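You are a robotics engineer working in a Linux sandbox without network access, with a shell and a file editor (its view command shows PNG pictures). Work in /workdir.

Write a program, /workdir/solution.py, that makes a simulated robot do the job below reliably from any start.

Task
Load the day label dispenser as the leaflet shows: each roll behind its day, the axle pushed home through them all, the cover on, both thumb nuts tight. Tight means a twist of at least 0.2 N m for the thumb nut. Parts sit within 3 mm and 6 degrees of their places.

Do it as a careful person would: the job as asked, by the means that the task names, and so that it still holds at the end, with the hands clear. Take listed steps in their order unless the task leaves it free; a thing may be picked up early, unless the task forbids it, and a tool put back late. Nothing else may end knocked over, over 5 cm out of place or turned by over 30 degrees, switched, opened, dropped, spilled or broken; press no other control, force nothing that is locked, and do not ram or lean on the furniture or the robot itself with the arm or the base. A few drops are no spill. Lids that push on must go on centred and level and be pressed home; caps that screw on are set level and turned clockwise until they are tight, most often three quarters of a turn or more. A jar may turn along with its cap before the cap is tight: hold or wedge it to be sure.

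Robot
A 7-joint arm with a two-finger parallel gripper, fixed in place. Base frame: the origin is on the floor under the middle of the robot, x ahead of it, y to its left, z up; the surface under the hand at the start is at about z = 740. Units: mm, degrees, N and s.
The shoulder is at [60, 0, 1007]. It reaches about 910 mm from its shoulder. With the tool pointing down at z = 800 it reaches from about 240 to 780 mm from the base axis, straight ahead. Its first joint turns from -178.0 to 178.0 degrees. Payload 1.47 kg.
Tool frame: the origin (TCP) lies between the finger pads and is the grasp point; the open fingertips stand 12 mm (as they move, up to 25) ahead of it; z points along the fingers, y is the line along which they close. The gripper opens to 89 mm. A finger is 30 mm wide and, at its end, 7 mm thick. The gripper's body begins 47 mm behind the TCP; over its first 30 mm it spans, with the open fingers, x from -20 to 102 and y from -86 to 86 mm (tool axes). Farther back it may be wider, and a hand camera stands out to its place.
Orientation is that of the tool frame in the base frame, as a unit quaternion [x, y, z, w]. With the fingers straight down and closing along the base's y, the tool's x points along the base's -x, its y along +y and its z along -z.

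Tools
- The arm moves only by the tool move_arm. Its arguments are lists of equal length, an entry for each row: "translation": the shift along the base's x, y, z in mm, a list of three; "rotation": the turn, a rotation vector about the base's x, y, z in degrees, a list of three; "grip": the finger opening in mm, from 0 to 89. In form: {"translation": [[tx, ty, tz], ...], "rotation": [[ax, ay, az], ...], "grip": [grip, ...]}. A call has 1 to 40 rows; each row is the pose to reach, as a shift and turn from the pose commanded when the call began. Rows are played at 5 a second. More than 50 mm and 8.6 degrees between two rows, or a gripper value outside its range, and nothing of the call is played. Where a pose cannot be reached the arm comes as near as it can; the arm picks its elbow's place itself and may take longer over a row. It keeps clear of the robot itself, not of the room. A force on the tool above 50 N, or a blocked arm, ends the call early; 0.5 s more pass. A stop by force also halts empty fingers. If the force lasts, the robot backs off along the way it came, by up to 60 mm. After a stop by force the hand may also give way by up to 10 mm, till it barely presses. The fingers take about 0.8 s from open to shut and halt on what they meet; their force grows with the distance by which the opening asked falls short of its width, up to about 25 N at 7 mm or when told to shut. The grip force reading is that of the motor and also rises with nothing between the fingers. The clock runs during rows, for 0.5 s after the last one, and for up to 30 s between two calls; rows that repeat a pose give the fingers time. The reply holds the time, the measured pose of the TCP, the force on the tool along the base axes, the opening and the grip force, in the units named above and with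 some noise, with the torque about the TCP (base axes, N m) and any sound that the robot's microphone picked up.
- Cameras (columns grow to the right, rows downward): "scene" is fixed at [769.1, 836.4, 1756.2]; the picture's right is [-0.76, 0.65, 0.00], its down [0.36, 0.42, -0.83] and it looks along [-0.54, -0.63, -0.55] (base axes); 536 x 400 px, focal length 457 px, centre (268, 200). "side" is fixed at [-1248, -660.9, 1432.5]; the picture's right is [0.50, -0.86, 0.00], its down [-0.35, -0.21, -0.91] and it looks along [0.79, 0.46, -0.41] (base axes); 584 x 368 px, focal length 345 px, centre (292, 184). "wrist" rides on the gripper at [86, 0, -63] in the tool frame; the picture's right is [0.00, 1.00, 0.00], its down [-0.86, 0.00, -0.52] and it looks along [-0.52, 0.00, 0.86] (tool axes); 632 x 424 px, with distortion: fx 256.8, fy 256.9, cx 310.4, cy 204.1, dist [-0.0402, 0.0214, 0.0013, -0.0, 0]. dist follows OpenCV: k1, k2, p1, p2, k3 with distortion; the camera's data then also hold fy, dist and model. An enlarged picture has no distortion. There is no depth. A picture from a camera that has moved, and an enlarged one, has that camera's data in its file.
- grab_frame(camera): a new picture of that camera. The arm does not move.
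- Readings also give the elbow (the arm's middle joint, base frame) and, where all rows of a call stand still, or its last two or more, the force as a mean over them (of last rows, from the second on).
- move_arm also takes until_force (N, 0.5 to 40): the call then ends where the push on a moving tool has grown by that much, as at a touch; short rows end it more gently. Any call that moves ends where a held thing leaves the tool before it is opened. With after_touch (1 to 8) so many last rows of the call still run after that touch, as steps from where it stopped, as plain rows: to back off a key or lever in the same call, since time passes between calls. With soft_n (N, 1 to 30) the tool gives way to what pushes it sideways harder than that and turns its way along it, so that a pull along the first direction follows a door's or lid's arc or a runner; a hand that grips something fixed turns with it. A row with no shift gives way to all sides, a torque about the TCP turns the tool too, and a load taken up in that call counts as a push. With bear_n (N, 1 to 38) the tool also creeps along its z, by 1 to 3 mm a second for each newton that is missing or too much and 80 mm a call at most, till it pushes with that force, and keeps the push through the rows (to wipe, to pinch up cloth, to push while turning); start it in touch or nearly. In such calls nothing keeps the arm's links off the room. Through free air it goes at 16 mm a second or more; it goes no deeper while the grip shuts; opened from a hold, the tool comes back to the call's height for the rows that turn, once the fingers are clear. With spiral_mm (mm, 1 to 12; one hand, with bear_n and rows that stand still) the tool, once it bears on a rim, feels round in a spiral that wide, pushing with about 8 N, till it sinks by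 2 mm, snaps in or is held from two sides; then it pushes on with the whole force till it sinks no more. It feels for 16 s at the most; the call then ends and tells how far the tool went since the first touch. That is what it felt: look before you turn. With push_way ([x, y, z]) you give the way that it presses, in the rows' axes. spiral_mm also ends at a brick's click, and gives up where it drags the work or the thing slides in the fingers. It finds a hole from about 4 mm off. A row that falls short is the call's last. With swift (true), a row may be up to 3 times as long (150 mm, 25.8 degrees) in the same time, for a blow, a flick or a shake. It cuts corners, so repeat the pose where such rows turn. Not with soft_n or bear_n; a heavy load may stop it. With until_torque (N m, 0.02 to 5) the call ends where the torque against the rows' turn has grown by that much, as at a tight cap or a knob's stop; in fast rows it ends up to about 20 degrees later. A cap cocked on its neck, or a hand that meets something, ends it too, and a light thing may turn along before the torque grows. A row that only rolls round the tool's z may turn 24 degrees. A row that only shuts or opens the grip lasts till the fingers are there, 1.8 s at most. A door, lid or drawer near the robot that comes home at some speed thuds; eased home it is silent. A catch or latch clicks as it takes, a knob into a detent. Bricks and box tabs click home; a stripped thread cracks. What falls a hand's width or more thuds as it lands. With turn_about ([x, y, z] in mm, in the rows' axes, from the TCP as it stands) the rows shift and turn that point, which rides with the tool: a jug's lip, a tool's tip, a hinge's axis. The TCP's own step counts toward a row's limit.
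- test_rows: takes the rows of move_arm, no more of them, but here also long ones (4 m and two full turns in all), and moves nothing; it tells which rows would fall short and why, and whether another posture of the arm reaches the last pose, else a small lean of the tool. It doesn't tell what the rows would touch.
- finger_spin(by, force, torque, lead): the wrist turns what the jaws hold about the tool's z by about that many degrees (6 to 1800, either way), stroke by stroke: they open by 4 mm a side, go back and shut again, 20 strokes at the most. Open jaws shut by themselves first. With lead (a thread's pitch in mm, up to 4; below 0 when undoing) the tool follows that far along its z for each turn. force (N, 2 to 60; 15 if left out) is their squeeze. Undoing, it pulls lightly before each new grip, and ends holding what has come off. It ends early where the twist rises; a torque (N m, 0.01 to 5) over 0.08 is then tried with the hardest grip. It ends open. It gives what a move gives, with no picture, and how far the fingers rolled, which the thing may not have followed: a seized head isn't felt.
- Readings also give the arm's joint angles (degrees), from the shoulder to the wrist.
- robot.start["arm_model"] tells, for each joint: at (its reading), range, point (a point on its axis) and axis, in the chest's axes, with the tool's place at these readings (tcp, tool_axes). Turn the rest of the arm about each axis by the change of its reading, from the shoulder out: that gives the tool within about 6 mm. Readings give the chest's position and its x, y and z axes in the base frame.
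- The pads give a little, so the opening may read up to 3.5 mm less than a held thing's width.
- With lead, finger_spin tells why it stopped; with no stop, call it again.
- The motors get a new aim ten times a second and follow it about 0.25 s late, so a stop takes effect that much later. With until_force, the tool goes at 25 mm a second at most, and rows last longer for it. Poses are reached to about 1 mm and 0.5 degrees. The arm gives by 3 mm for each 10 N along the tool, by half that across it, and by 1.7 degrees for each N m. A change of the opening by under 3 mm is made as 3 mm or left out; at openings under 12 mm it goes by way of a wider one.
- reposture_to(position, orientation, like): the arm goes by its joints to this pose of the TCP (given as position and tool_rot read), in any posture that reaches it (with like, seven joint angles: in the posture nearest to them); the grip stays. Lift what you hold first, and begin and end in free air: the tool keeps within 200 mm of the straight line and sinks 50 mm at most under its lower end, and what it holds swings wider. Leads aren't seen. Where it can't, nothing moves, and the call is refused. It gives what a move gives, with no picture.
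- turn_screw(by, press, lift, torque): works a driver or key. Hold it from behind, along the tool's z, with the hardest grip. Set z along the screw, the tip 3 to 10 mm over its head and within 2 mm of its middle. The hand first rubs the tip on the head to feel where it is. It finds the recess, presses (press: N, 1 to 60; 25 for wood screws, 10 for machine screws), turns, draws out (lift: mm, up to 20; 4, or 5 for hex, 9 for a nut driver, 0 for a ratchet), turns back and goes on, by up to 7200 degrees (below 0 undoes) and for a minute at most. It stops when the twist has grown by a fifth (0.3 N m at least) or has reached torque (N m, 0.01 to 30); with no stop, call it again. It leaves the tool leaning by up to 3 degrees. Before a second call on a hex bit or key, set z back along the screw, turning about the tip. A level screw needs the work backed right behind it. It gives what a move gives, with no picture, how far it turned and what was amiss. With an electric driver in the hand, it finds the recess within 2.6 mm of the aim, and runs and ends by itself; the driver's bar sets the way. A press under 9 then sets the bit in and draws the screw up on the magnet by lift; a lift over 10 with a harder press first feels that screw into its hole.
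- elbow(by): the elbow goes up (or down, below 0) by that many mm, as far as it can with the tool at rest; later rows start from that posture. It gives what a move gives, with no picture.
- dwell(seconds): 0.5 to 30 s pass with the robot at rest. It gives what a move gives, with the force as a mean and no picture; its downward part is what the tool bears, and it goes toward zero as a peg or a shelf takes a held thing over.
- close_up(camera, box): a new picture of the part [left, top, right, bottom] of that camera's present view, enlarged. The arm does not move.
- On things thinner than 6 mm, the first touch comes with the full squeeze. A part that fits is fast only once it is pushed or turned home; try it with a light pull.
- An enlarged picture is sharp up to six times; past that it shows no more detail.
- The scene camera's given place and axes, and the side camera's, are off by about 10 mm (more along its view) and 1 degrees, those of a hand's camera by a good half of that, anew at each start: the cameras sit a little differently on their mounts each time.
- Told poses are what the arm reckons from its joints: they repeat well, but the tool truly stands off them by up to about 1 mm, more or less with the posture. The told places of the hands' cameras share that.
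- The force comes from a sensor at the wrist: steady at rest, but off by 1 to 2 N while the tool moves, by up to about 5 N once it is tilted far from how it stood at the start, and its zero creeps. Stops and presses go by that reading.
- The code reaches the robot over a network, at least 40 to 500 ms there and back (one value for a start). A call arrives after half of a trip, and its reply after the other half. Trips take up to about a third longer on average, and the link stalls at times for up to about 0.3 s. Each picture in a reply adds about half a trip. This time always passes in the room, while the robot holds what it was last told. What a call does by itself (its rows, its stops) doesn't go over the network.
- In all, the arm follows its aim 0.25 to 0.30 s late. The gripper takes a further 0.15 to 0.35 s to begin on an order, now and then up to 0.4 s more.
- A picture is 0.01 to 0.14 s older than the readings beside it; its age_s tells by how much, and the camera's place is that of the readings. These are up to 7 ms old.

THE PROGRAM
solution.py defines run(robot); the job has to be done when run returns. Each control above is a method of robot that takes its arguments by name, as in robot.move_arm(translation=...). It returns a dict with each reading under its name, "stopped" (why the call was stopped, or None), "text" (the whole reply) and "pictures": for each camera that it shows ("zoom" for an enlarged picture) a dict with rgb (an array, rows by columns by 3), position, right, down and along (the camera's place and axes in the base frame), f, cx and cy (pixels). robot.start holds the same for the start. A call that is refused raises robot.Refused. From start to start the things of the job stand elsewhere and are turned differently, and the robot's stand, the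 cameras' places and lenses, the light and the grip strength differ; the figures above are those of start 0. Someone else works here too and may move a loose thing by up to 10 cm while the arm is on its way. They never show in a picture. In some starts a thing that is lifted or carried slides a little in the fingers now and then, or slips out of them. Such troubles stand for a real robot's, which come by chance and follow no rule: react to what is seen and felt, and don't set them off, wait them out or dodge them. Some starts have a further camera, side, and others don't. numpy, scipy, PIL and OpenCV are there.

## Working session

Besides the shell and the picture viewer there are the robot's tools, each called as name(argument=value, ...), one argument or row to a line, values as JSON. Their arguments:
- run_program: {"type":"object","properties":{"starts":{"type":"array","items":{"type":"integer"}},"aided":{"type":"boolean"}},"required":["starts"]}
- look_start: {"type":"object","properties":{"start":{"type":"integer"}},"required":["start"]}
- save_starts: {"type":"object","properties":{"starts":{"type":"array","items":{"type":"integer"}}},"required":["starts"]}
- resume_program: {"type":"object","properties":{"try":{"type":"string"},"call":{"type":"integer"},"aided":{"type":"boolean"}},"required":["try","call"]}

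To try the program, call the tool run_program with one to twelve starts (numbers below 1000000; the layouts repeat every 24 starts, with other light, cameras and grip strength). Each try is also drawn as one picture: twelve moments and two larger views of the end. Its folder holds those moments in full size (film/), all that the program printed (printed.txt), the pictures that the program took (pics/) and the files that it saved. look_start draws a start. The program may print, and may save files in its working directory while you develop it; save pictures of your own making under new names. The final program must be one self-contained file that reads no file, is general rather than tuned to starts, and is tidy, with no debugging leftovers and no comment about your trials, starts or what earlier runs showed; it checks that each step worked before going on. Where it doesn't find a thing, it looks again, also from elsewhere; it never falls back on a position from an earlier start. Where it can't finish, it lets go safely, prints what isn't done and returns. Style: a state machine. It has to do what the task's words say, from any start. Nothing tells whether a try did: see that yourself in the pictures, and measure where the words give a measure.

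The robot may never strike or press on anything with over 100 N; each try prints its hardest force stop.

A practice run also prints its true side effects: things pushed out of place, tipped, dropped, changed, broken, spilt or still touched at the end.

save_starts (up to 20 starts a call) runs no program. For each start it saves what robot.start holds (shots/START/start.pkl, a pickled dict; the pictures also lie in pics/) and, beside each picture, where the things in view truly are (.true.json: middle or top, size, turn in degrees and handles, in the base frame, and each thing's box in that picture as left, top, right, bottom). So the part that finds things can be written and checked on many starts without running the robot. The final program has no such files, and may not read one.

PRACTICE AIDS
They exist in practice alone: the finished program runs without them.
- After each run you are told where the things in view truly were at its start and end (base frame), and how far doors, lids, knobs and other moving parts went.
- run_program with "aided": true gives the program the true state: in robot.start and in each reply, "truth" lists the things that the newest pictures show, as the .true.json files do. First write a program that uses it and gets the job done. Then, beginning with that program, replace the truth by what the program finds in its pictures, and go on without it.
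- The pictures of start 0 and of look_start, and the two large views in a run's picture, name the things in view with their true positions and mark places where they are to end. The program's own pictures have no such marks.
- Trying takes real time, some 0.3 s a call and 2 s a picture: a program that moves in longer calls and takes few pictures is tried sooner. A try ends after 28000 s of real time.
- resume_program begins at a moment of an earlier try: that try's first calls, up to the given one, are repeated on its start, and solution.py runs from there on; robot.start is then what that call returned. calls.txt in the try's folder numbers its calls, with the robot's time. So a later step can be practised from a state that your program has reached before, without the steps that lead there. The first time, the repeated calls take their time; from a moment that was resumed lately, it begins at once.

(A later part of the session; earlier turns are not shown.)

View /workdir/tmp/m0.png

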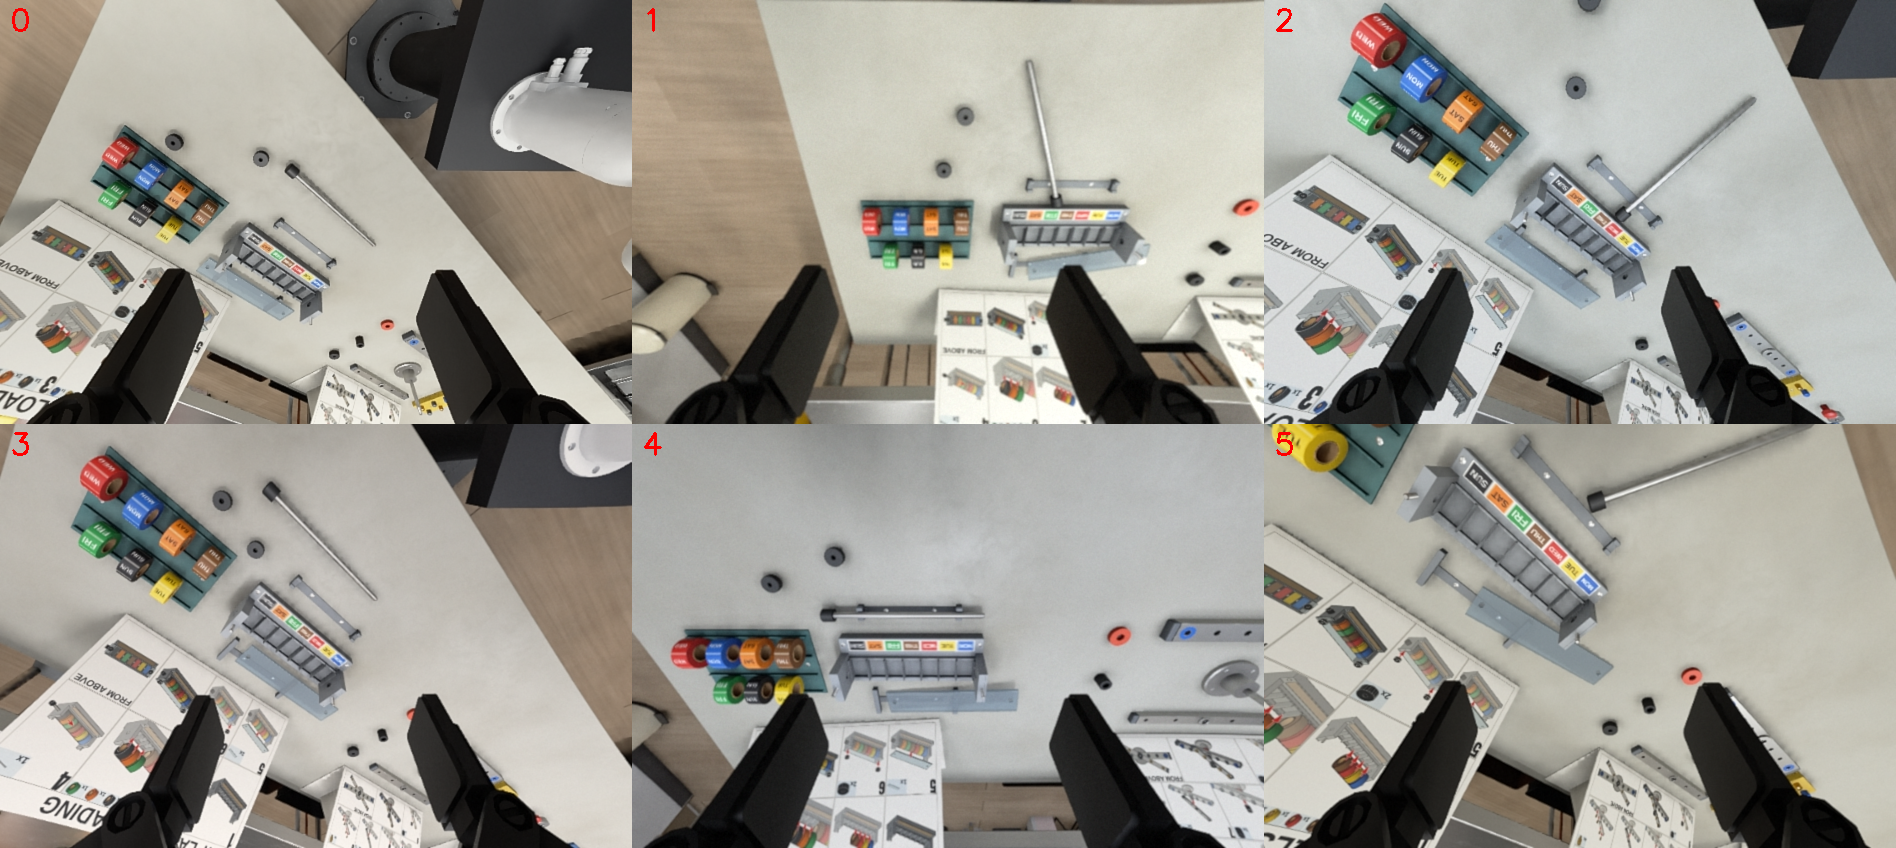

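View /workdir/tmp/m1.png

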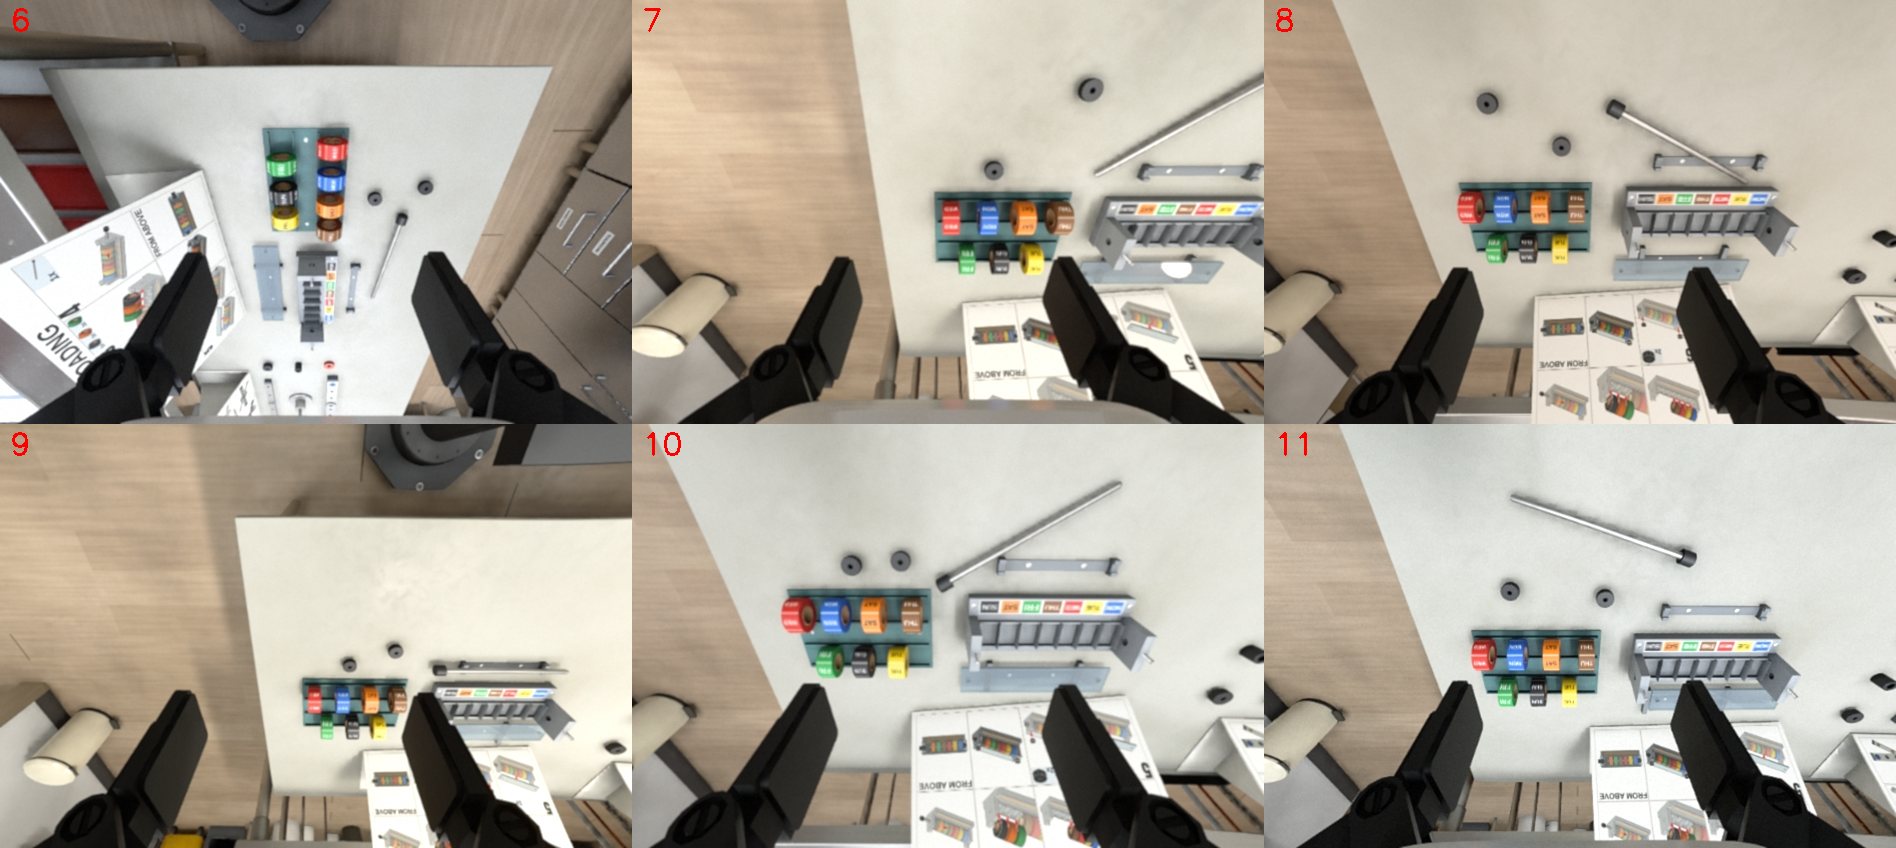

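View /workdir/tmp/m2.png

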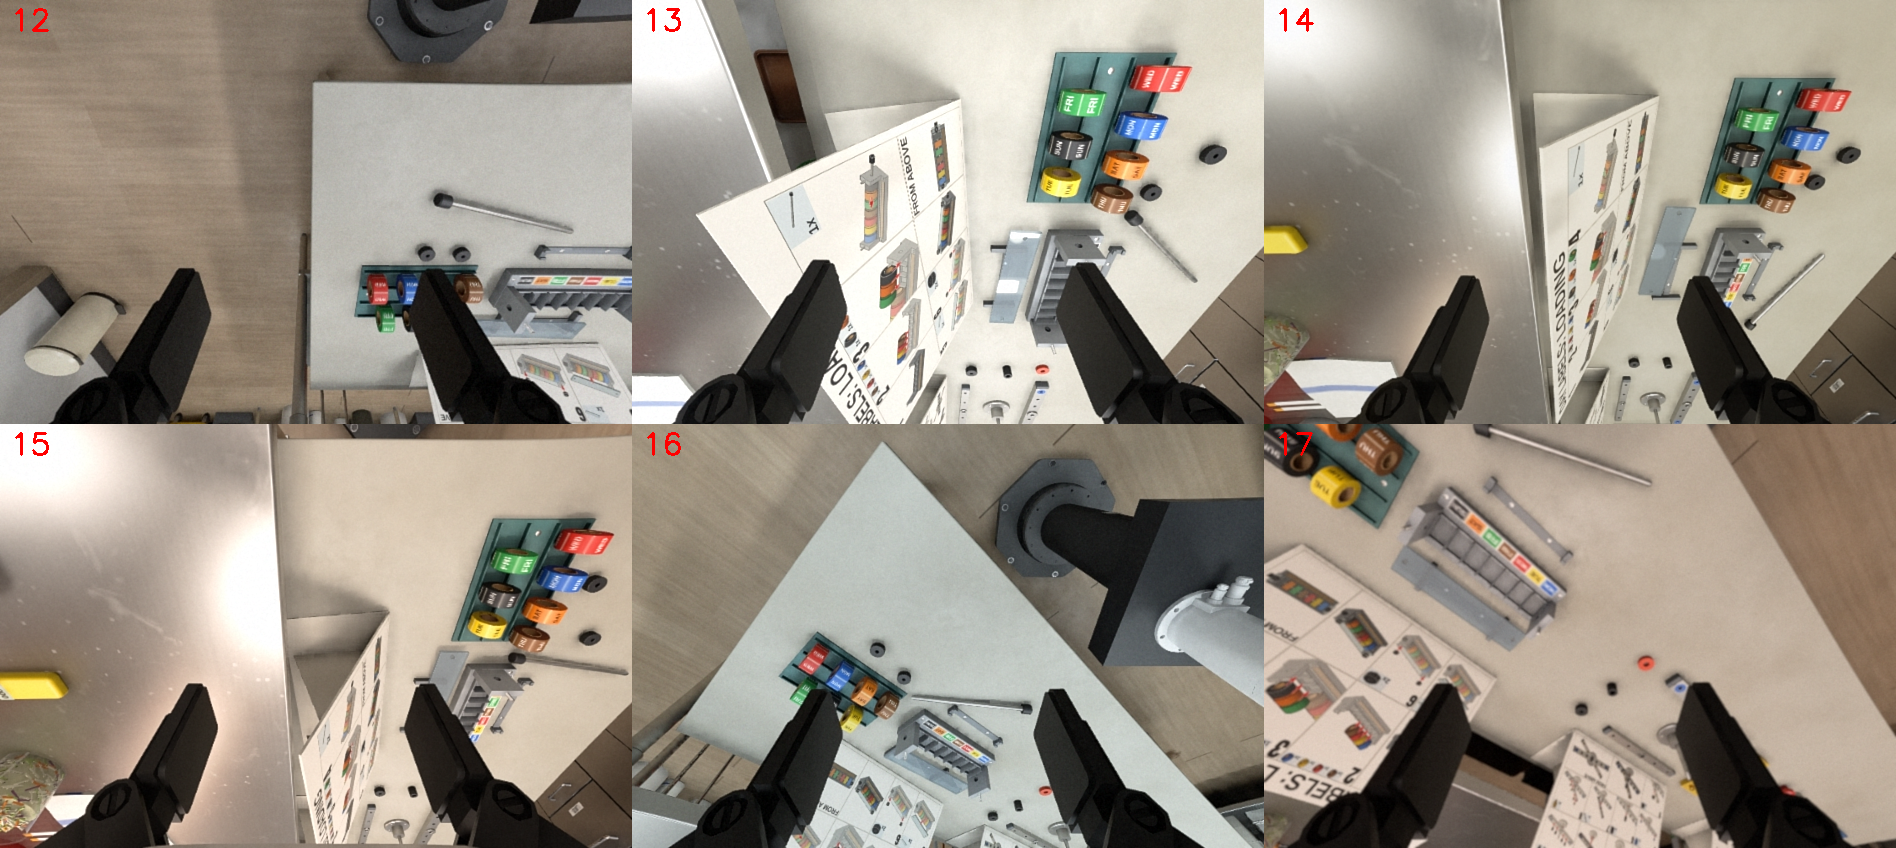

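View /workdir/tmp/m3.png

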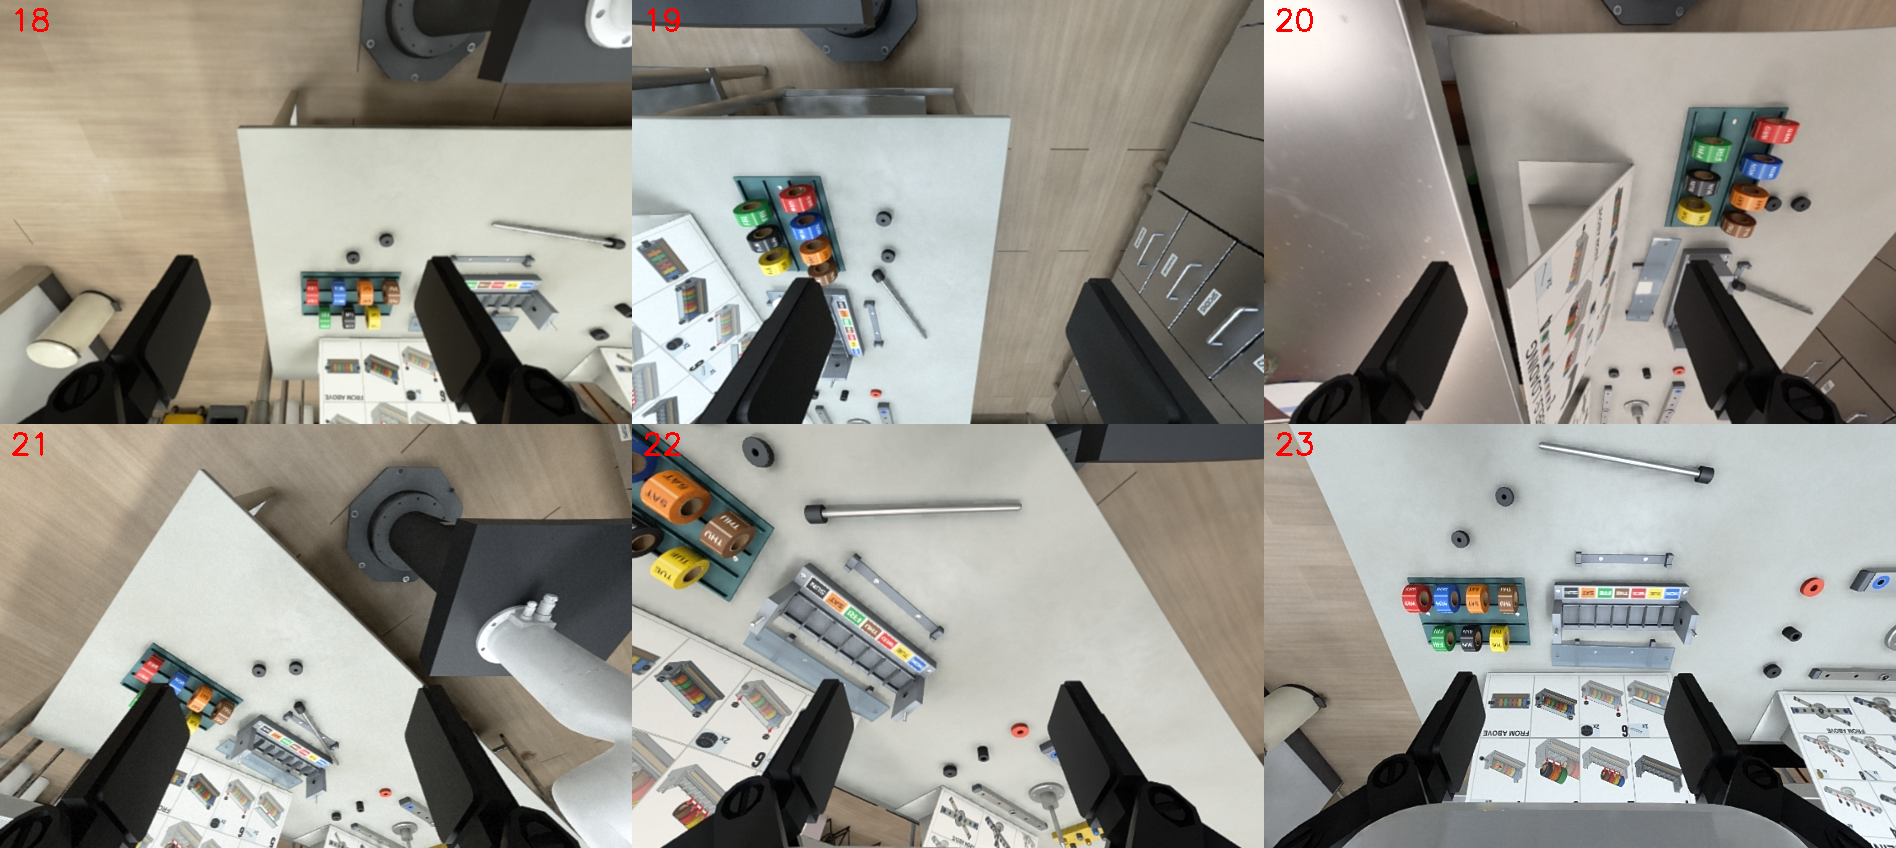

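```bash
cd /workdir; cat > tmp/tr.py <<'E'
import pickle, json, numpy as np, glob
from scipy.spatial.transform import Rotation as Rot
np.set_printoptions(precision=1,suppress=True,linewidth=200)
for i in range(24):
    s=pickle.load(open(f'shots/{i}/start.pkl','rb'))
    th={}
    for f in glob.glob(f'shots/{i}/pics/*.true.json'):
        for t in json.load(open(f))['things']:
            th[(t['name'],tuple(t['centre']))]=t
    th=list(th.values())
    g=lambda n:[t for t in th if t['name']==n]
    red=np.array(g('red label roll')[0]['centre']); br=np.array(g('brown label roll')[0]['centre'])
    u=(br-red)/np.linalg.norm(br-red); a=np.degrees(np.arctan2(u[1],u[0]))
    v=np.array([-u[1],u[0],0])
    R=Rot.from_quat(s['tool_rot']).as_matrix(); w=s['pictures']['wrist']
    print(f'--- {i} red',red,'ang',round(a,1),'cam',R.T@(w['position']-s['position']),np.round(np.degrees(np.arctan2(*(R.T@w['along'])[[0,2]])),1), 'right',np.round(R.T@w['right']*100)/1, 'scene', s['pictures']['scene']['position'])
    o=''
    for t in sorted(th,key=lambda t:t['name']):
        c=np.array(t['centre'])-red
        if 'roll' in t['name']:
            o+=f"{t['name'][:3]}({c@u:.0f},{c@v:.0f},{t['centre'][2]:.0f}) "
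        else:
            o+=f"\n     {t['name']}({c@u:.0f},{c@v:.0f},{t['centre'][2]:.0f}) yaw {(t['yaw']-a+180)%360-180:.0f} tilt {t['tilt']} {t['foot_top_z']} dist {np.hypot(t['centre'][0]-60,t['centre'][1]):.0f} "
    print(o)
E
python3 tmp/tr.py
```

```text
--- 0 red [ 121. -685.  770.] ang 44.8 cam [ 85.4  -0.1 -63.6] -31.2 right [  0. 100.   0.] scene [ 769.1  836.4 1756.2]

     axle rod(351,174,748) yaw 179 tilt 1 [734.0, 762.0] dist 366 bla(84,-86,770) blu(56,-0,770) bro(168,-0,770) 
     clear cover(374,-136,755) yaw -180 tilt 0 [752.0, 758.0] dist 668 gre(29,-86,770) ora(112,0,770) red(0,0,770) 
     thumb nut(176,152,748) yaw 144 tilt 0 [740.0, 756.0] dist 460 
     thumb nut(51,69,748) yaw -5 tilt 0 [740.0, 756.0] dist 602 yel(140,-86,770) 
--- 1 red [ 570. -399.  770.] ang 90.0 cam [ 85.4   0.6 -63.4] -31.0 right [ -0. 100.   0.] scene [ 170.9  897.4 1590.2]

     axle rod(305,149,748) yaw -68 tilt 1 [734.0, 762.0] dist 373 bla(84,-86,770) blu(56,0,770) bro(168,0,770) 
     clear cover(456,-121,755) yaw -169 tilt 0 [752.0, 758.0] dist 634 gre(28,-86,770) ora(112,0,770) red(0,0,770) 
     thumb nut(134,97,748) yaw -162 tilt 0 [740.0, 756.0] dist 491 
     thumb nut(167,190,748) yaw 175 tilt 0 [740.0, 756.0] dist 395 yel(140,-86,770) 
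--- 2 red [ 121. -685.  770.] ang 44.8 cam [ 85.8  -0.5 -63.4] -31.1 right [  0. 100.   0.] scene [-905.9 -533.6 1923.8]

     axle rod(389,161,748) yaw -87 tilt 1 [734.0, 762.0] dist 372 bla(85,-87,770) blu(56,-0,770) bro(168,-0,770) 
     clear cover(392,-150,755) yaw 178 tilt 0 [752.0, 758.0] dist 681 
     day label leaflet(204,-310,873) yaw 178 tilt 0 [740.0, 1005.0] dist 871 gre(29,-86,770) ora(112,0,770) red(0,0,770) 
     thumb nut(197,124,748) yaw -148 tilt 0 [740.0, 756.0] dist 472 
     thumb nut(138,202,748) yaw 168 tilt 0 [740.0, 756.0] dist 444 yel(140,-86,770) 
--- 3 red [ 121. -685.  770.] ang 44.8 cam [ 85.5   0.1 -63.5] -31.1 right [  0. 100.  -0.] scene [ 634.9  498.  1710.2]

     axle rod(291,146,748) yaw -180 tilt 1 [734.0, 762.0] dist 411 bla(84,-86,770) blu(56,-0,770) bro(168,-0,770) 
     clear cover(450,-117,755) yaw 179 tilt 0 [752.0, 758.0] dist 646 gre(29,-86,770) ora(112,0,770) red(0,0,770) 
     thumb nut(208,64,748) yaw 155 tilt 0 [740.0, 756.0] dist 520 
     thumb nut(127,85,748) yaw -177 tilt 0 [740.0, 756.0] dist 543 yel(140,-86,770) 
--- 4 red [ 570. -299.  770.] ang 90.0 cam [ 86.5  -0.8 -63.4] -31.1 right [  0. 100.   0.] scene [  35.6 -894.8 1977.9]

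     axle rod(364,66,757) yaw -180 tilt 8 [745.0, 769.0] dist 449 bla(84,-86,770) blu(56,0,770) bro(168,0,770) 
     clear cover(446,-130,755) yaw -175 tilt 4 [743.0, 767.0] dist 657 gre(28,-86,770) ora(112,0,770) red(0,0,770) 
     thumb nut(270,159,748) yaw 131 tilt 0 [740.0, 756.0] dist 352 
     thumb nut(163,118,748) yaw 19 tilt 0 [740.0, 756.0] dist 415 yel(140,-86,770) 
--- 5 red [ 121. -685.  770.] ang 44.8 cam [ 85.5  -0.3 -63.3] -31.2 right [ -0. 100.  -0.] scene [-1165.8  -381.4  2210.2]

     axle rod(450,200,748) yaw -116 tilt 11 [732.0, 764.0] dist 330 
     bearing ring(739,24,745) yaw -180 tilt 0 [740.0, 750.0] dist 588 bla(85,-87,770) blu(56,-0,770) bro(168,-0,770) 
     clear cover(496,-110,752) yaw -173 tilt 4 [740.0, 765.0] dist 642 
     day label leaflet(327,-327,873) yaw -179 tilt 0 [740.0, 1005.0] dist 863 gre(29,-86,770) ora(112,0,770) red(0,0,770) 
     spacer sleeve(739,-77,752) yaw -180 tilt 0 [740.0, 764.0] dist 676 
     thumb nut(151,112,748) yaw 156 tilt 0 [740.0, 756.0] dist 507 
     thumb nut(141,204,748) yaw 159 tilt 0 [740.0, 756.0] dist 441 yel(140,-86,770) 
--- 6 red [401. 179. 770.] ang 0.0 cam [ 85.6  -0.3 -63.5] -31.2 right [ -0. 100.   0.] scene [-197.9 1240.5 1859.9]

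     axle rod(277,136,748) yaw 173 tilt 1 [734.0, 762.0] dist 694 bla(84,-86,770) blu(56,0,770) bro(168,0,770) 
     clear cover(355,-138,755) yaw 179 tilt 0 [752.0, 758.0] dist 697 gre(28,-86,770) ora(112,0,770) red(0,0,770) 
     thumb nut(110,89,748) yaw -171 tilt 0 [740.0, 756.0] dist 525 
     thumb nut(85,183,748) yaw 174 tilt 0 [740.0, 756.0] dist 559 yel(140,-86,770) 
--- 7 red [ 570. -299.  770.] ang 90.0 cam [ 86.6   0.8 -63.6] -31.2 right [ -0. 100.  -0.] scene [ -94.   597.7 1969.5]

     axle rod(324,141,748) yaw 38 tilt 1 [734.0, 762.0] dist 370 bla(84,-86,770) blu(56,0,770) bro(168,0,770) 
     clear cover(374,-137,755) yaw -180 tilt 0 [752.0, 758.0] dist 651 gre(28,-86,770) ora(112,0,770) red(0,0,770) 
     thumb nut(175,182,748) yaw -174 tilt 0 [740.0, 756.0] dist 351 
     thumb nut(63,71,748) yaw -165 tilt 0 [740.0, 756.0] dist 498 yel(140,-86,770) 
--- 8 red [ 570. -299.  770.] ang 90.0 cam [ 86.6   0.5 -63.4] -31.2 right [  0. 100.  -0.] scene [   66.6 -1039.   1878.4]

     axle rod(329,92,749) yaw 153 tilt 11 [734.0, 764.0] dist 419 bla(84,-86,770) blu(56,0,770) bro(168,0,770) 
     clear cover(373,-157,755) yaw 179 tilt 0 [752.0, 758.0] dist 671 gre(28,-86,770) ora(112,0,770) red(0,0,770) 
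     thumb nut(146,93,748) yaw 163 tilt 0 [740.0, 756.0] dist 444 
     thumb nut(46,155,748) yaw 161 tilt 0 [740.0, 756.0] dist 436 yel(140,-86,770) 
--- 9 red [ 570. -399.  770.] ang 90.0 cam [ 86.5   1.  -63.4] -31.1 right [ -0. 100.   0.] scene [  66.9  851.7 1604.3]

     axle rod(364,66,757) yaw -180 tilt 8 [745.0, 769.0] dist 445 bla(84,-86,770) blu(56,0,770) bro(168,0,770) 
     clear cover(413,-124,755) yaw -179 tilt 0 [752.0, 758.0] dist 634 gre(28,-86,770) ora(112,0,770) red(0,0,770) 
     thumb nut(152,107,748) yaw 128 tilt 0 [740.0, 756.0] dist 473 
     thumb nut(68,72,748) yaw 152 tilt 0 [740.0, 756.0] dist 549 yel(140,-86,770) 
--- 10 red [ 570. -399.  770.] ang 90.0 cam [ 85.7   0.6 -63.5] -31.1 right [  0. 100.  -0.] scene [ -400.7 -1059.4  1856.1]

     axle rod(318,104,748) yaw -149 tilt 1 [734.0, 762.0] dist 414 bla(84,-86,770) blu(56,0,770) bro(168,0,770) 
     clear cover(374,-137,755) yaw -180 tilt 0 [752.0, 758.0] dist 647 gre(28,-86,770) ora(112,0,770) red(0,0,770) 
     thumb nut(153,74,748) yaw 160 tilt 0 [740.0, 756.0] dist 501 
     thumb nut(83,68,748) yaw -154 tilt 0 [740.0, 756.0] dist 543 yel(140,-86,770) 
--- 11 red [ 570. -399.  770.] ang 90.0 cam [ 86.    0.9 -63.8] -31.1 right [ -0. 100.   0.] scene [ -369.2 -1772.3  2245.3]

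     axle rod(192,192,748) yaw -18 tilt 1 [734.0, 762.0] dist 379 bla(84,-86,770) blu(56,0,770) bro(168,0,770) 
     clear cover(429,-125,755) yaw -180 tilt 0 [752.0, 758.0] dist 636 gre(28,-86,770) ora(112,0,770) red(0,0,770) 
     thumb nut(195,92,748) yaw -176 tilt 0 [740.0, 756.0] dist 465 
     thumb nut(52,104,748) yaw 152 tilt 0 [740.0, 756.0] dist 534 yel(140,-86,770) 
--- 12 red [ 570. -299.  770.] ang 90.0 cam [ 87.1  -0.5 -63.4] -31.1 right [ -0. 100.   0.] scene [-269.6  715.4 1855.8]

     axle rod(199,145,748) yaw 166 tilt 1 [734.0, 762.0] dist 378 bla(84,-86,770) blu(56,0,770) bro(168,0,770) 
     clear cover(341,-148,755) yaw 178 tilt 0 [752.0, 758.0] dist 659 gre(28,-86,770) ora(112,0,770) red(0,0,770) 
     thumb nut(147,64,748) yaw 172 tilt 0 [740.0, 756.0] dist 471 
     thumb nut(83,66,748) yaw -177 tilt 0 [740.0, 756.0] dist 494 yel(140,-86,770) 
--- 13 red [401. 129. 770.] ang 0.0 cam [ 85.5  -0.5 -63.7] -31.1 right [  0. 100.   0.] scene [-170.8 1070.9 1947. ]

     axle rod(294,159,748) yaw -130 tilt 1 [734.0, 762.0] dist 697 bla(84,-86,770) blu(56,0,770) bro(168,0,770) 
     clear cover(376,-120,755) yaw 177 tilt 0 [752.0, 758.0] dist 717 
     day label leaflet(249,-310,873) yaw -174 tilt 0 [740.0, 1005.0] dist 617 gre(28,-86,770) ora(112,0,770) red(0,0,770) 
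     thumb nut(168,76,748) yaw 146 tilt 0 [740.0, 756.0] dist 549 
     thumb nut(104,140,748) yaw -157 tilt 0 [740.0, 756.0] dist 520 yel(140,-86,770) 
--- 14 red [401. 179. 770.] ang 0.0 cam [ 86.   -0.7 -63.5] -31.1 right [  0. 100.   0.] scene [1567.   765.4 1851.2]

     axle rod(442,144,748) yaw -19 tilt 1 [734.0, 762.0] dist 847 bla(84,-86,770) blu(56,0,770) bro(168,0,770) 
     clear cover(318,-170,753) yaw 177 tilt 5 [740.0, 767.0] dist 659 
     day label leaflet(209,-328,873) yaw 179 tilt 0 [740.0, 1005.0] dist 570 gre(28,-86,770) ora(112,0,770) red(0,0,770) 
     thumb nut(143,76,748) yaw -178 tilt 0 [740.0, 756.0] dist 547 
     thumb nut(91,108,748) yaw 168 tilt 0 [740.0, 756.0] dist 519 yel(140,-86,770) 
--- 15 red [401. 129. 770.] ang 0.0 cam [ 87.    0.1 -63.5] -31.1 right [  0. 100.   0.] scene [1387.  1195.6 1817.8]

     axle rod(249,137,748) yaw -100 tilt 1 [734.0, 762.0] dist 647 bla(84,-86,770) blu(56,0,770) bro(168,0,770) 
     clear cover(340,-118,755) yaw 178 tilt 0 [752.0, 758.0] dist 681 
     day label leaflet(347,-325,873) yaw -175 tilt 0 [740.0, 1005.0] dist 715 gre(28,-86,770) ora(112,0,770) 
     probe thermometer(149,-817,909) yaw -180 tilt 0 [900.0, 918.0] dist 845 red(0,0,770) 
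     thumb nut(182,137,748) yaw -179 tilt 0 [740.0, 756.0] dist 587 
     thumb nut(73,80,748) yaw -28 tilt 0 [740.0, 756.0] dist 464 yel(140,-86,770) 
--- 16 red [ 121. -685.  770.] ang 44.8 cam [ 85.2   0.4 -63.5] -31.1 right [  0. 100.  -0.] scene [ 772.4  429.6 1643.6]

     axle rod(307,112,748) yaw 38 tilt 1 [734.0, 762.0] dist 437 bla(85,-87,770) blu(56,-0,770) bro(168,-0,770) 
     clear cover(416,-133,755) yaw -179 tilt 0 [752.0, 758.0] dist 662 gre(29,-86,770) ora(112,0,770) red(0,0,770) 
     thumb nut(155,66,748) yaw 146 tilt 0 [740.0, 756.0] dist 544 
     thumb nut(76,82,748) yaw -147 tilt 0 [740.0, 756.0] dist 576 yel(140,-86,770) 
--- 17 red [ 121. -685.  770.] ang 44.8 cam [ 86.    0.8 -63.6] -31.1 right [ -0. 100.  -0.] scene [-1169.1  -578.3  1690.3]

     axle rod(353,178,748) yaw -152 tilt 1 [734.0, 762.0] dist 362 bla(85,-87,770) blu(56,-0,770) bro(168,-0,770) 
     clear cover(373,-129,755) yaw -179 tilt 0 [752.0, 758.0] dist 662 gre(29,-86,770) ora(112,0,770) red(0,0,770) 
     thumb nut(131,118,748) yaw 178 tilt 0 [740.0, 756.0] dist 514 
     thumb nut(61,201,748) yaw 28 tilt 0 [740.0, 756.0] dist 500 yel(140,-86,770) 
--- 18 red [ 570. -399.  770.] ang 90.0 cam [ 86.6  -0.5 -63.6] -31.1 right [ -0. 100.   0.] scene [  -0.5  782.4 1770.4]

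     axle rod(474,140,748) yaw -9 tilt 1 [734.0, 762.0] dist 378 bla(84,-86,770) blu(56,0,770) bro(168,0,770) 
     clear cover(374,-137,755) yaw -180 tilt 0 [752.0, 758.0] dist 647 gre(28,-86,770) ora(112,0,770) red(0,0,770) 
     thumb nut(144,125,748) yaw -169 tilt 0 [740.0, 756.0] dist 462 
     thumb nut(83,80,748) yaw -170 tilt 0 [740.0, 756.0] dist 534 yel(140,-86,770) 
--- 19 red [401.  79. 770.] ang 0.0 cam [ 85.6  -0.9 -63.5] -31.2 right [ -0. 100.   0.] scene [1462.5 1097.  2201.1]

     axle rod(309,146,748) yaw -159 tilt 1 [734.0, 762.0] dist 688 bla(84,-86,770) blu(56,0,770) bro(168,0,770) 
     clear cover(374,-120,755) yaw -178 tilt 0 [752.0, 758.0] dist 716 gre(28,-86,770) ora(112,0,770) red(0,0,770) 
     thumb nut(144,129,748) yaw -157 tilt 0 [740.0, 756.0] dist 528 
     thumb nut(55,131,748) yaw -76 tilt 0 [740.0, 756.0] dist 448 yel(140,-86,770) 
--- 20 red [401.  29. 770.] ang 0.0 cam [ 86.5   0.7 -63.9] -31.1 right [ -0. 100.   0.] scene [1687.4  535.3 1562.4]

     axle rod(404,178,750) yaw -117 tilt 13 [732.0, 767.0] dist 773 bla(84,-86,770) blu(56,0,770) bro(168,0,770) 
     clear cover(340,-128,755) yaw 174 tilt 0 [752.0, 758.0] dist 688 
     day label leaflet(270,-294,873) yaw 178 tilt 0 [740.0, 1005.0] dist 666 gre(28,-86,770) ora(112,0,770) red(0,0,770) 
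     thumb nut(140,117,748) yaw -178 tilt 0 [740.0, 756.0] dist 503 
     thumb nut(139,65,748) yaw 175 tilt 0 [740.0, 756.0] dist 489 yel(140,-86,770) 
--- 21 red [ 121. -685.  770.] ang 44.8 cam [ 85.5   0.3 -64. ] -31.1 right [  0. 100.  -0.] scene [-935.8 -633.5 1863.2]

     axle rod(401,68,748) yaw 158 tilt 1 [734.0, 762.0] dist 463 bla(85,-87,770) blu(56,-0,770) bro(168,-0,770) 
     clear cover(374,-120,755) yaw 178 tilt 0 [752.0, 758.0] dist 653 gre(29,-86,770) ora(112,0,770) red(0,0,770) 
     thumb nut(206,187,748) yaw -176 tilt 0 [740.0, 756.0] dist 414 
     thumb nut(159,129,748) yaw -173 tilt 0 [740.0, 756.0] dist 488 yel(140,-86,770) 
--- 22 red [ 121. -685.  770.] ang 44.8 cam [ 86.6  -0.7 -63.5] -31.2 right [ -0. 100.  -0.] scene [-757.8 -764.3 1927.5]

     axle rod(309,177,748) yaw -133 tilt 1 [734.0, 762.0] dist 376 bla(85,-87,770) blu(56,-0,770) bro(168,-0,770) 
     clear cover(374,-136,755) yaw -180 tilt 0 [752.0, 758.0] dist 668 gre(29,-86,770) ora(112,0,770) red(0,0,770) 
     thumb nut(147,98,748) yaw 178 tilt 0 [740.0, 756.0] dist 521 
     thumb nut(82,92,748) yaw 153 tilt 0 [740.0, 756.0] dist 565 yel(140,-86,770) 
--- 23 red [ 570. -399.  770.] ang 90.0 cam [ 83.3   0.6 -59.7] -31.2 right [  0. 100.   0.] scene [   43.6 -1159.6  1840.1]

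     axle rod(363,216,748) yaw -8 tilt 1 [734.0, 762.0] dist 296 bla(84,-86,770) blu(56,0,770) bro(168,0,770) 
     clear cover(369,-140,755) yaw 178 tilt 0 [752.0, 758.0] dist 651 gre(28,-86,770) ora(112,0,770) red(0,0,770) 
     thumb nut(176,166,748) yaw 171 tilt 0 [740.0, 756.0] dist 410 
     thumb nut(93,101,748) yaw -154 tilt 0 [740.0, 756.0] dist 511 yel(140,-86,770) 
```

```bash
cd /workdir; cat > lib0.py <<'E'
import numpy as np, pickle, os
from scipy.spatial.transform import Rotation as Rot
DOWN = np.diag([-1.0, 1.0, -1.0])
def rz(a): return Rot.from_euler('z', a, degrees=True).as_matrix()
def ry(a): return Rot.from_euler('y', a, degrees=True).as_matrix()
def rx(a): return Rot.from_euler('x', a, degrees=True).as_matrix()
class Arm:
    def __init__(s, robot):
        s.r = robot; s.last = robot.start
        s.p = np.array(robot.start['position'], float)
        s.R = Rot.from_quat(robot.start['tool_rot']).as_matrix()
        s.g = 89.0; s.n = 0
    def go(s, p=None, R=None, g=None, step=45, hold=0, **kw):
        p = s.p if p is None else np.array(p, float); R = s.R if R is None else R
        g = s.g if g is None else g
        d = p - s.p; w = Rot.from_matrix(R @ s.R.T).as_rotvec(degrees=True)
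        n = int(max(1, np.ceil(np.linalg.norm(d) / step), np.ceil(np.linalg.norm(w) / 8)))
        f = [(i + 1) / n for i in range(n)] + [1.0] * hold
        r = s.r.move_arm(translation=[(d * k).tolist() for k in f], rotation=[(w * k).tolist() for k in f], grip=[g] * len(f), **kw)
        s.last = r; s.g = g
        if r['stopped'] or kw:
            s.p = np.array(r['position']); s.R = Rot.from_quat(r['tool_rot']).as_matrix()
        else:
            s.p = p; s.R = R
        print('GO', np.round(p, 1), '->', r['text'].replace('\n', ' | '))
        return r
    def snap(s, name, box=None):
        r = s.r.grab_frame(camera='wrist') if box is None else s.r.close_up(camera='wrist', box=box)
        pickle.dump(r, open(name + '.pkl', 'wb'))
        return r
E
cat > body.py <<'E'
def run(robot):
    print(os.getcwd(), os.listdir('.'))
    a = Arm(robot)
    print(robot.start.get('truth'))
    r = a.go([520, -100, 1050], ry(-25) @ DOWN)
    print(r.keys(), r['pictures'].keys())
    a.snap('leaf0')
    a.go([600, -100, 1020], ry(-25) @ DOWN)
    r = a.snap('leaf1')
    print(r.keys(), r['text'])
    for i, b in enumerate([[120, 40, 320, 174], [220, 40, 420, 174], [320, 40, 520, 174], [120, 150, 320, 284], [220, 150, 420, 284], [320, 150, 520, 284]]):
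        r = a.snap(f'leafz{i}', b)
    print(r.keys(), r['text'], {k: (v if k != 'rgb' else v.shape) for k, v in r['pictures']['zoom'].items()})
    a.go([610, -25, 900], DOWN)
    a.snap('d0')
    a.go([690, -25, 900], ry(20) @ DOWN)
    a.snap('d1')
    a.go([600, -60, 900], rz(80) @ DOWN)
    a.snap('d2')
    a.go([600, -180, 880], rz(80) @ DOWN)
    a.snap('d3')
E
cat lib0.py body.py > solution.py
```

```text
(no output)
```

run_program(
  starts=[10],
  aided=true,
)

```text
start 10: the program ran to its end; ended at 16 s after 18 calls; force stops 0; side effects: none; picture: runs/003_start10/film.png
truly, at the start (base frame, mm): blue label roll middle [570.0, -343.0, 770.0], turned 0.0 degrees; yellow label roll middle [656.0, -259.0, 770.0], turned 0.0 degrees; red label roll middle [570.0, -399.0, 770.0], turned 0.0 degrees; brown label roll middle [570.0, -231.0, 770.0], turned 0.0 degrees; green label roll middle [656.0, -371.0, 770.0], turned 0.0 degrees; orange label roll middle [570.0, -287.0, 770.0], turned 0.0 degrees; black label roll middle [656.0, -315.0, 770.0], turned 0.0 degrees; axle rod middle [466.0, -81.0, 748.0], turned -59.0 degrees; clear cover middle [707.0, -25.0, 755.0], turned -90.0 degrees; thumb nut middle [496.0, -246.0, 748.0], turned -110.0 degrees; thumb nut middle [502.0, -316.0, 748.0], turned -64.0 degrees
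truly, at the end (base frame, mm): blue label roll middle [570.0, -343.0, 770.0], turned 0.0 degrees; yellow label roll middle [656.0, -259.0, 770.0], turned 0.0 degrees; red label roll middle [570.0, -399.0, 770.0], turned 0.0 degrees; brown label roll middle [570.0, -231.0, 770.0], turned 0.0 degrees; green label roll middle [656.0, -371.0, 770.0], turned 0.0 degrees; orange label roll middle [570.0, -287.0, 770.0], turned 0.0 degrees; black label roll middle [656.0, -315.0, 770.0], turned 0.0 degrees; axle rod middle [466.0, -81.0, 748.0], turned -59.0 degrees; clear cover middle [707.0, -25.0, 755.0], turned -90.0 degrees; thumb nut middle [496.0, -246.0, 748.0], turned -110.0 degrees; thumb nut middle [502.0, -316.0, 748.0], turned -64.0 degrees; day label leaflet middle [874.0, -30.0, 873.0], turned -84.0 degrees
1, 1006.9] | chest axes: [[1.0, 0.0, 0.0], [0.0, 1.0, 0.0], [0.0, 0.0, 1.0]]
dict_keys(['stopped', 'text', 'taken', 'truth', 'pictures']) taken
dict_keys(['stopped', 'text', '3.09 times; it has an f, cx and cy of its own', 'truth', 'pictures']) 3.09 times; it has an f, cx and cy of its own {'position': array([ 495.5,  -99.4, 1042. ]), 'right': array([ 0.0019,  1.    , -0.0028]), 'down': array([0.5585, 0.0012, 0.8295]), 'along': array([ 0.8295, -0.0031, -0.5585]), 'f': 793.8, 'cx': -28.9, 'cy': 170.8, 'age_s': 0.026, 'rgb': (421, 632, 3)}
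GO [610. -25. 900.] -> t: 8.6 | position: [609.6, -25.7, 900.0] | tool_rot: [0.0, 1.0, -0.002, 0.001] | force: [0.0, -0.1, -0.1] | moment: [0.01, 0.0, 0.0] | grip_width: 88.9 | grip_force: 0.0 | joint angles: [4.4, 19.0, -7.9, 104.0, 2.8, 57.1, 175.4] | elbow: [205.0, 4.1, 1267.0] | joints allow a turn about the tool's z of: [0.0, -360.0] | chest position: [0.1, -0.1, 1006.9] | chest axes: [[1.0, 0.0, 0.0], [0.0, 1.0, 0.0], [0.0, 0.0, 1.0]]
GO [690. -25. 900.] -> t: 10.6 | position: [683.7, -26.5, 899.2] | tool_rot: [-0.002, 0.987, 0.001, -0.159] | force: [0.0, 0.2, -0.4] | moment: [-0.03, 0.02, 0.01] | grip_width: 88.9 | grip_force: 0.1 | joint angles: [-0.2, 62.2, -6.8, 30.8, 4.8, 105.4, 176.0] | elbow: [343.0, -6.9, 1097.9] | out of reach, approached as far as the arm can: row 3 (row 3: joint 7 at its end (1 is at the shoulder); short by 6.0 mm and 1.0 degrees) | joints allow a turn about the tool's z of: [0.0, -360.0] | chest position: [0.1, -0.1, 1006.9] | chest axes: [[1.0, 0.0, 0.0], [0.0, 1.0, 0.0], [0.0, 0.0, 1.0]]
GO [600. -60. 900.] -> t: 14.0 | position: [593.2, -60.3, 899.9] | tool_rot: [-0.643, 0.766, 0.008, 0.009] | force: [0.3, -0.3, 0.0] | moment: [0.04, 0.06, 0.0] | grip_width: 88.9 | grip_force: 0.0 | joint angles: [-9.2, 16.4, 2.4, 107.5, 0.9, 56.1, 92.6] | elbow: [192.0, -19.0, 1273.1] | joints allow a turn about the tool's z of: [90.0, -300.0] | chest position: [0.1, -0.1, 1006.9] | chest axes: [[1.0, 0.0, 0.0], [0.0, 1.0, 0.0], [0.0, 0.0, 1.0]]
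GO [ 600. -180.  880.] -> t: 15.8 | position: [594.1, -179.9, 880.1] | tool_rot: [-0.643, 0.765, 0.009, 0.009] | force: [0.7, 0.0, 0.3] | moment: [0.0, 0.08, 0.0] | grip_width: 88.9 | grip_force: 0.0 | joint angles: [-17.5, 22.9, -1.9, 101.4, 2.7, 56.0, 79.2] | elbow: [213.8, -50.0, 1256.1] | joints allow a turn about the tool's z of: [100.0, -290.0] | chest position: [0.1, -0.1, 1006.9] | chest axes: [[1.0, 0.0, -0.0001], [0.0, 1.0, 0.0], [0.0001, 0.0, 1.0]]
```

```bash
cd /workdir; ls -R runs | head -80; cat runs/003_start10/printed.txt | cut -c1-900 | head -20; cat runs/003_start10/calls.txt | cut -c1-200
```

```text
runs:
003_start10

runs/003_start10:
calls.txt
d0.pkl
d1.pkl
d2.pkl
d3.pkl
film
film.png
leaf0.pkl
leaf1.pkl
leafz0.pkl
leafz1.pkl
leafz2.pkl
leafz3.pkl
leafz4.pkl
leafz5.pkl
pics
printed.txt
solution.py

runs/003_start10/film:
00_0s.png
01_0s.png
02_5s.png
03_5s.png
04_5s.png
05_11s.png
06_11s.png
07_16s.png
08_16s.png
09_16s.png
10_16s.png
11_16s.png

runs/003_start10/pics:
000_scene.json
000_scene.png
000_side.json
000_side.png
000_wrist.json
000_wrist.png
002_wrist.json
002_wrist.png
004_wrist.json
004_wrist.png
005_zoom.json
005_zoom.png
006_zoom.json
006_zoom.png
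007_zoom.json
007_zoom.png
009_zoom.json
009_zoom.png
010_zoom.json
010_zoom.png
011_zoom.json
011_zoom.png
013_wrist.json
013_wrist.png
016_wrist.json
016_wrist.png
018_wrist.json
018_wrist.png
021_wrist.json
021_wrist.png
/workdir/runs/003_start10 ['.link', 'solution.py', 'printed.txt', 'pics']
[{'name': 'blue label roll', 'centre': [570.0, -343.0, 770.0], 'size': [52.0, 52.0, 25.0], 'yaw': 0.0, 'tilt': 90, 'foot_top_z': [742.0, 798.0]}, {'name': 'yellow label roll', 'centre': [656.0, -259.0, 770.0], 'size': [52.0, 52.0, 25.0], 'yaw': 0.0, 'tilt': 90, 'foot_top_z': [742.0, 798.0]}, {'name': 'red label roll', 'centre': [570.0, -399.0, 770.0], 'size': [52.0, 52.0, 25.0], 'yaw': 0.0, 'tilt': 90, 'foot_top_z': [742.0, 798.0]}, {'name': 'brown label roll', 'centre': [570.0, -231.0, 770.0], 'size': [52.0, 52.0, 25.0], 'yaw': 0.0, 'tilt': 90, 'foot_top_z': [742.0, 798.0]}, {'name': 'green label roll', 'centre': [656.0, -371.0, 770.0], 'size': [52.0, 52.0, 25.0], 'yaw': 0.0, 'tilt': 90, 'foot_top_z': [742.0, 798.0]}, {'name': 'orange label roll', 'centre': [570.0, -287.0, 770.0], 'size': [52.0, 52.0, 25.0], 'yaw': 0.0, 'tilt': 90, 'foot_top_z': [742.0, 798.0]}, {'name': 'black label ro
GO [ 520. -100. 1050.] -> t: 1.5 | position: [520.1, -100.0, 1050.2] | tool_rot: [0.001, 0.976, -0.002, 0.216] | force: [0.2, -0.1, 0.7] | moment: [0.02, 0.07, 0.01] | grip_width: 88.9 | grip_force: 0.1 | joint angles: [-20.9, -19.1, 6.0, 131.1, 11.3, 44.3, 158.8] | elbow: [18.1, 22.2, 1300.9] | joints allow a turn about the tool's z of: [20.0, -360.0] | chest position: [-0.0, -0.1, 1006.9] | chest axes: [[1.0, 0.0, 0.0001], [0.0, 1.0, 0.0], [-0.0001, 0.0, 1.0]]
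dict_keys(['stopped', 'text', 't', 'position', 'tool_rot', 'force', 'moment', 'grip_width', 'grip_force', 'joint angles', 'elbow', "joints allow a turn about the tool's z of", 'chest position', 'chest axes', 'truth', 'pictures']) dict_keys([])
GO [ 600. -100. 1020.] -> t: 3.8 | position: [600.1, -100.3, 1020.7] | tool_rot: [0.0, 0.976, -0.002, 0.216] | force: [0.0, 0.0, 0.6] | moment: [0.01, 0.05, -0.01] | grip_width: 88.9 | grip_force: 0.1 | joint angles: [-20.7, -2.8, 8.8, 120.1, 8.4, 38.5, 162.8] | elbow: [97.8, -6.0, 1302.0] | joints allow a turn about the tool's z of: [10.0, -330.0] | chest position: [0.1, -0.1, 1006.9] | chest axes: [[1.0, 0.0, 0.0], [0.0, 1.0, 0.0], [0.0, 0.0, 1.0]]
dict_keys(['stopped', 'text', 'taken', 'truth', 'pictures']) taken
dict_keys(['stopped', 'text', '3.09 times; it has an f, cx and cy of its own', 'truth', 'pictures']) 3.09 times; it has an f, cx and cy of its own {'position': array([ 495.5,  -99.4, 1042. ]), 'right': array([ 0.0019,  1.    , -0.0028]), 'down': array([0.5585, 0.0012, 0.8295]), 'along': array([ 0.8295, -0.0031, -0.5585]), 'f': 793.8, 'cx': -28.9, 'cy': 170.8, 'age_s': 0.026, 'rgb': (421, 632, 3)}
GO [610. -25. 900.] -> t: 8.6 | position: [609.6, -25.7, 900.0] | tool_rot: [0.0, 1.0, -0.002, 0.001] | force: [0.0, -0.1, -0.1] | moment: [0.01, 0.0, 0.0] | grip_width: 88.9 | grip_force: 0.0 | joint angles: [4.4, 19.0, -7.9, 104.0, 2.8, 57.1, 175.4] | elbow: [205.0, 4.1, 1267.0] | joints allow a turn about the tool's z of: [0.0, -360.0] | chest position: [0.1, -0.1, 1006.9] | chest axes: [[1.0, 0.0, 0.0], [0.0, 1.0, 0.0], [0.0, 0.0, 1.0]]
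GO [690. -25. 900.] -> t: 10.6 | position: [683.7, -26.5, 899.2] | tool_rot: [-0.002, 0.987, 0.001, -0.159] | force: [0.0, 0.2, -0.4] | moment: [-0.03, 0.02, 0.01] | grip_width: 88.9 | grip_force: 0.1 | joint angles: [-0.2, 62.2, -6.8, 30.8, 4.8, 105.4, 176.0] | elbow: [343.0, -6.9, 1097.9] | out of reach, approached as far as the arm can: row 3 (row 3: joint 7 at its end (1 is at the shoulder); short by 6.0 mm and 1.0 degrees) | joints allow a turn about the tool's z of: [0.0, -360.0] | chest position: [0.1, -0.1, 1006.9] | chest axes: [[1.0, 0.0, 0.0], [0.0, 1.0, 0.0], [0.0, 0.0, 1.0]]
GO [600. -60. 900.] -> t: 14.0 | position: [593.2, -60.3, 899.9] | tool_rot: [-0.643, 0.766, 0.008, 0.009] | force: [0.3, -0.3, 0.0] | moment: [0.04, 0.06, 0.0] | grip_width: 88.9 | grip_force: 0.0 | joint angles: [-9.2, 16.4, 2.4, 107.5, 0.9, 56.1, 92.6] | elbow: [192.0, -19.0, 1273.1] | joints allow a turn about the tool's z of: [90.0, -300.0] | chest position: [0.1, -0.1, 1006.9] | chest axes: [[1.0, 0.0, 0.0], [0.0, 1.0, 0.0], [0.0, 0.0, 1.0]]
GO [ 600. -180.  880.] -> t: 15.8 | position: [594.1, -179.9, 880.1] | tool_rot: [-0.643, 0.765, 0.009, 0.009] | force: [0.7, 0.0, 0.3] | moment: [0.0, 0.08, 0.0] | grip_width: 88.9 | grip_force: 0.0 | joint angles: [-17.5, 22.9, -1.9, 101.4, 2.7, 56.0, 79.2] | elbow: [213.8, -50.0, 1256.1] | joints allow a turn about the tool's z of: [100.0, -290.0] | chest position: [0.1, -0.1, 1006.9] | chest axes: [[1.0, 0.0, -0.0001], [0.0, 1.0, 0.0], [0.0001, 0.0, 1.0]]
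1 1.5 s move_arm
2 1.7 s grab_frame
3 3.8 s move_arm
4 4.0 s grab_frame
5 4.4 s close_up
6 4.7 s close_up
7 5.1 s close_up
8 5.4 s close_up
9 5.8 s close_up
10 6.2 s close_up
11 8.6 s move_arm
12 8.8 s grab_frame
13 10.6 s move_arm
14 10.9 s grab_frame
15 14.0 s move_arm
16 14.3 s grab_frame
17 15.8 s move_arm
18 16.0 s grab_frame
```

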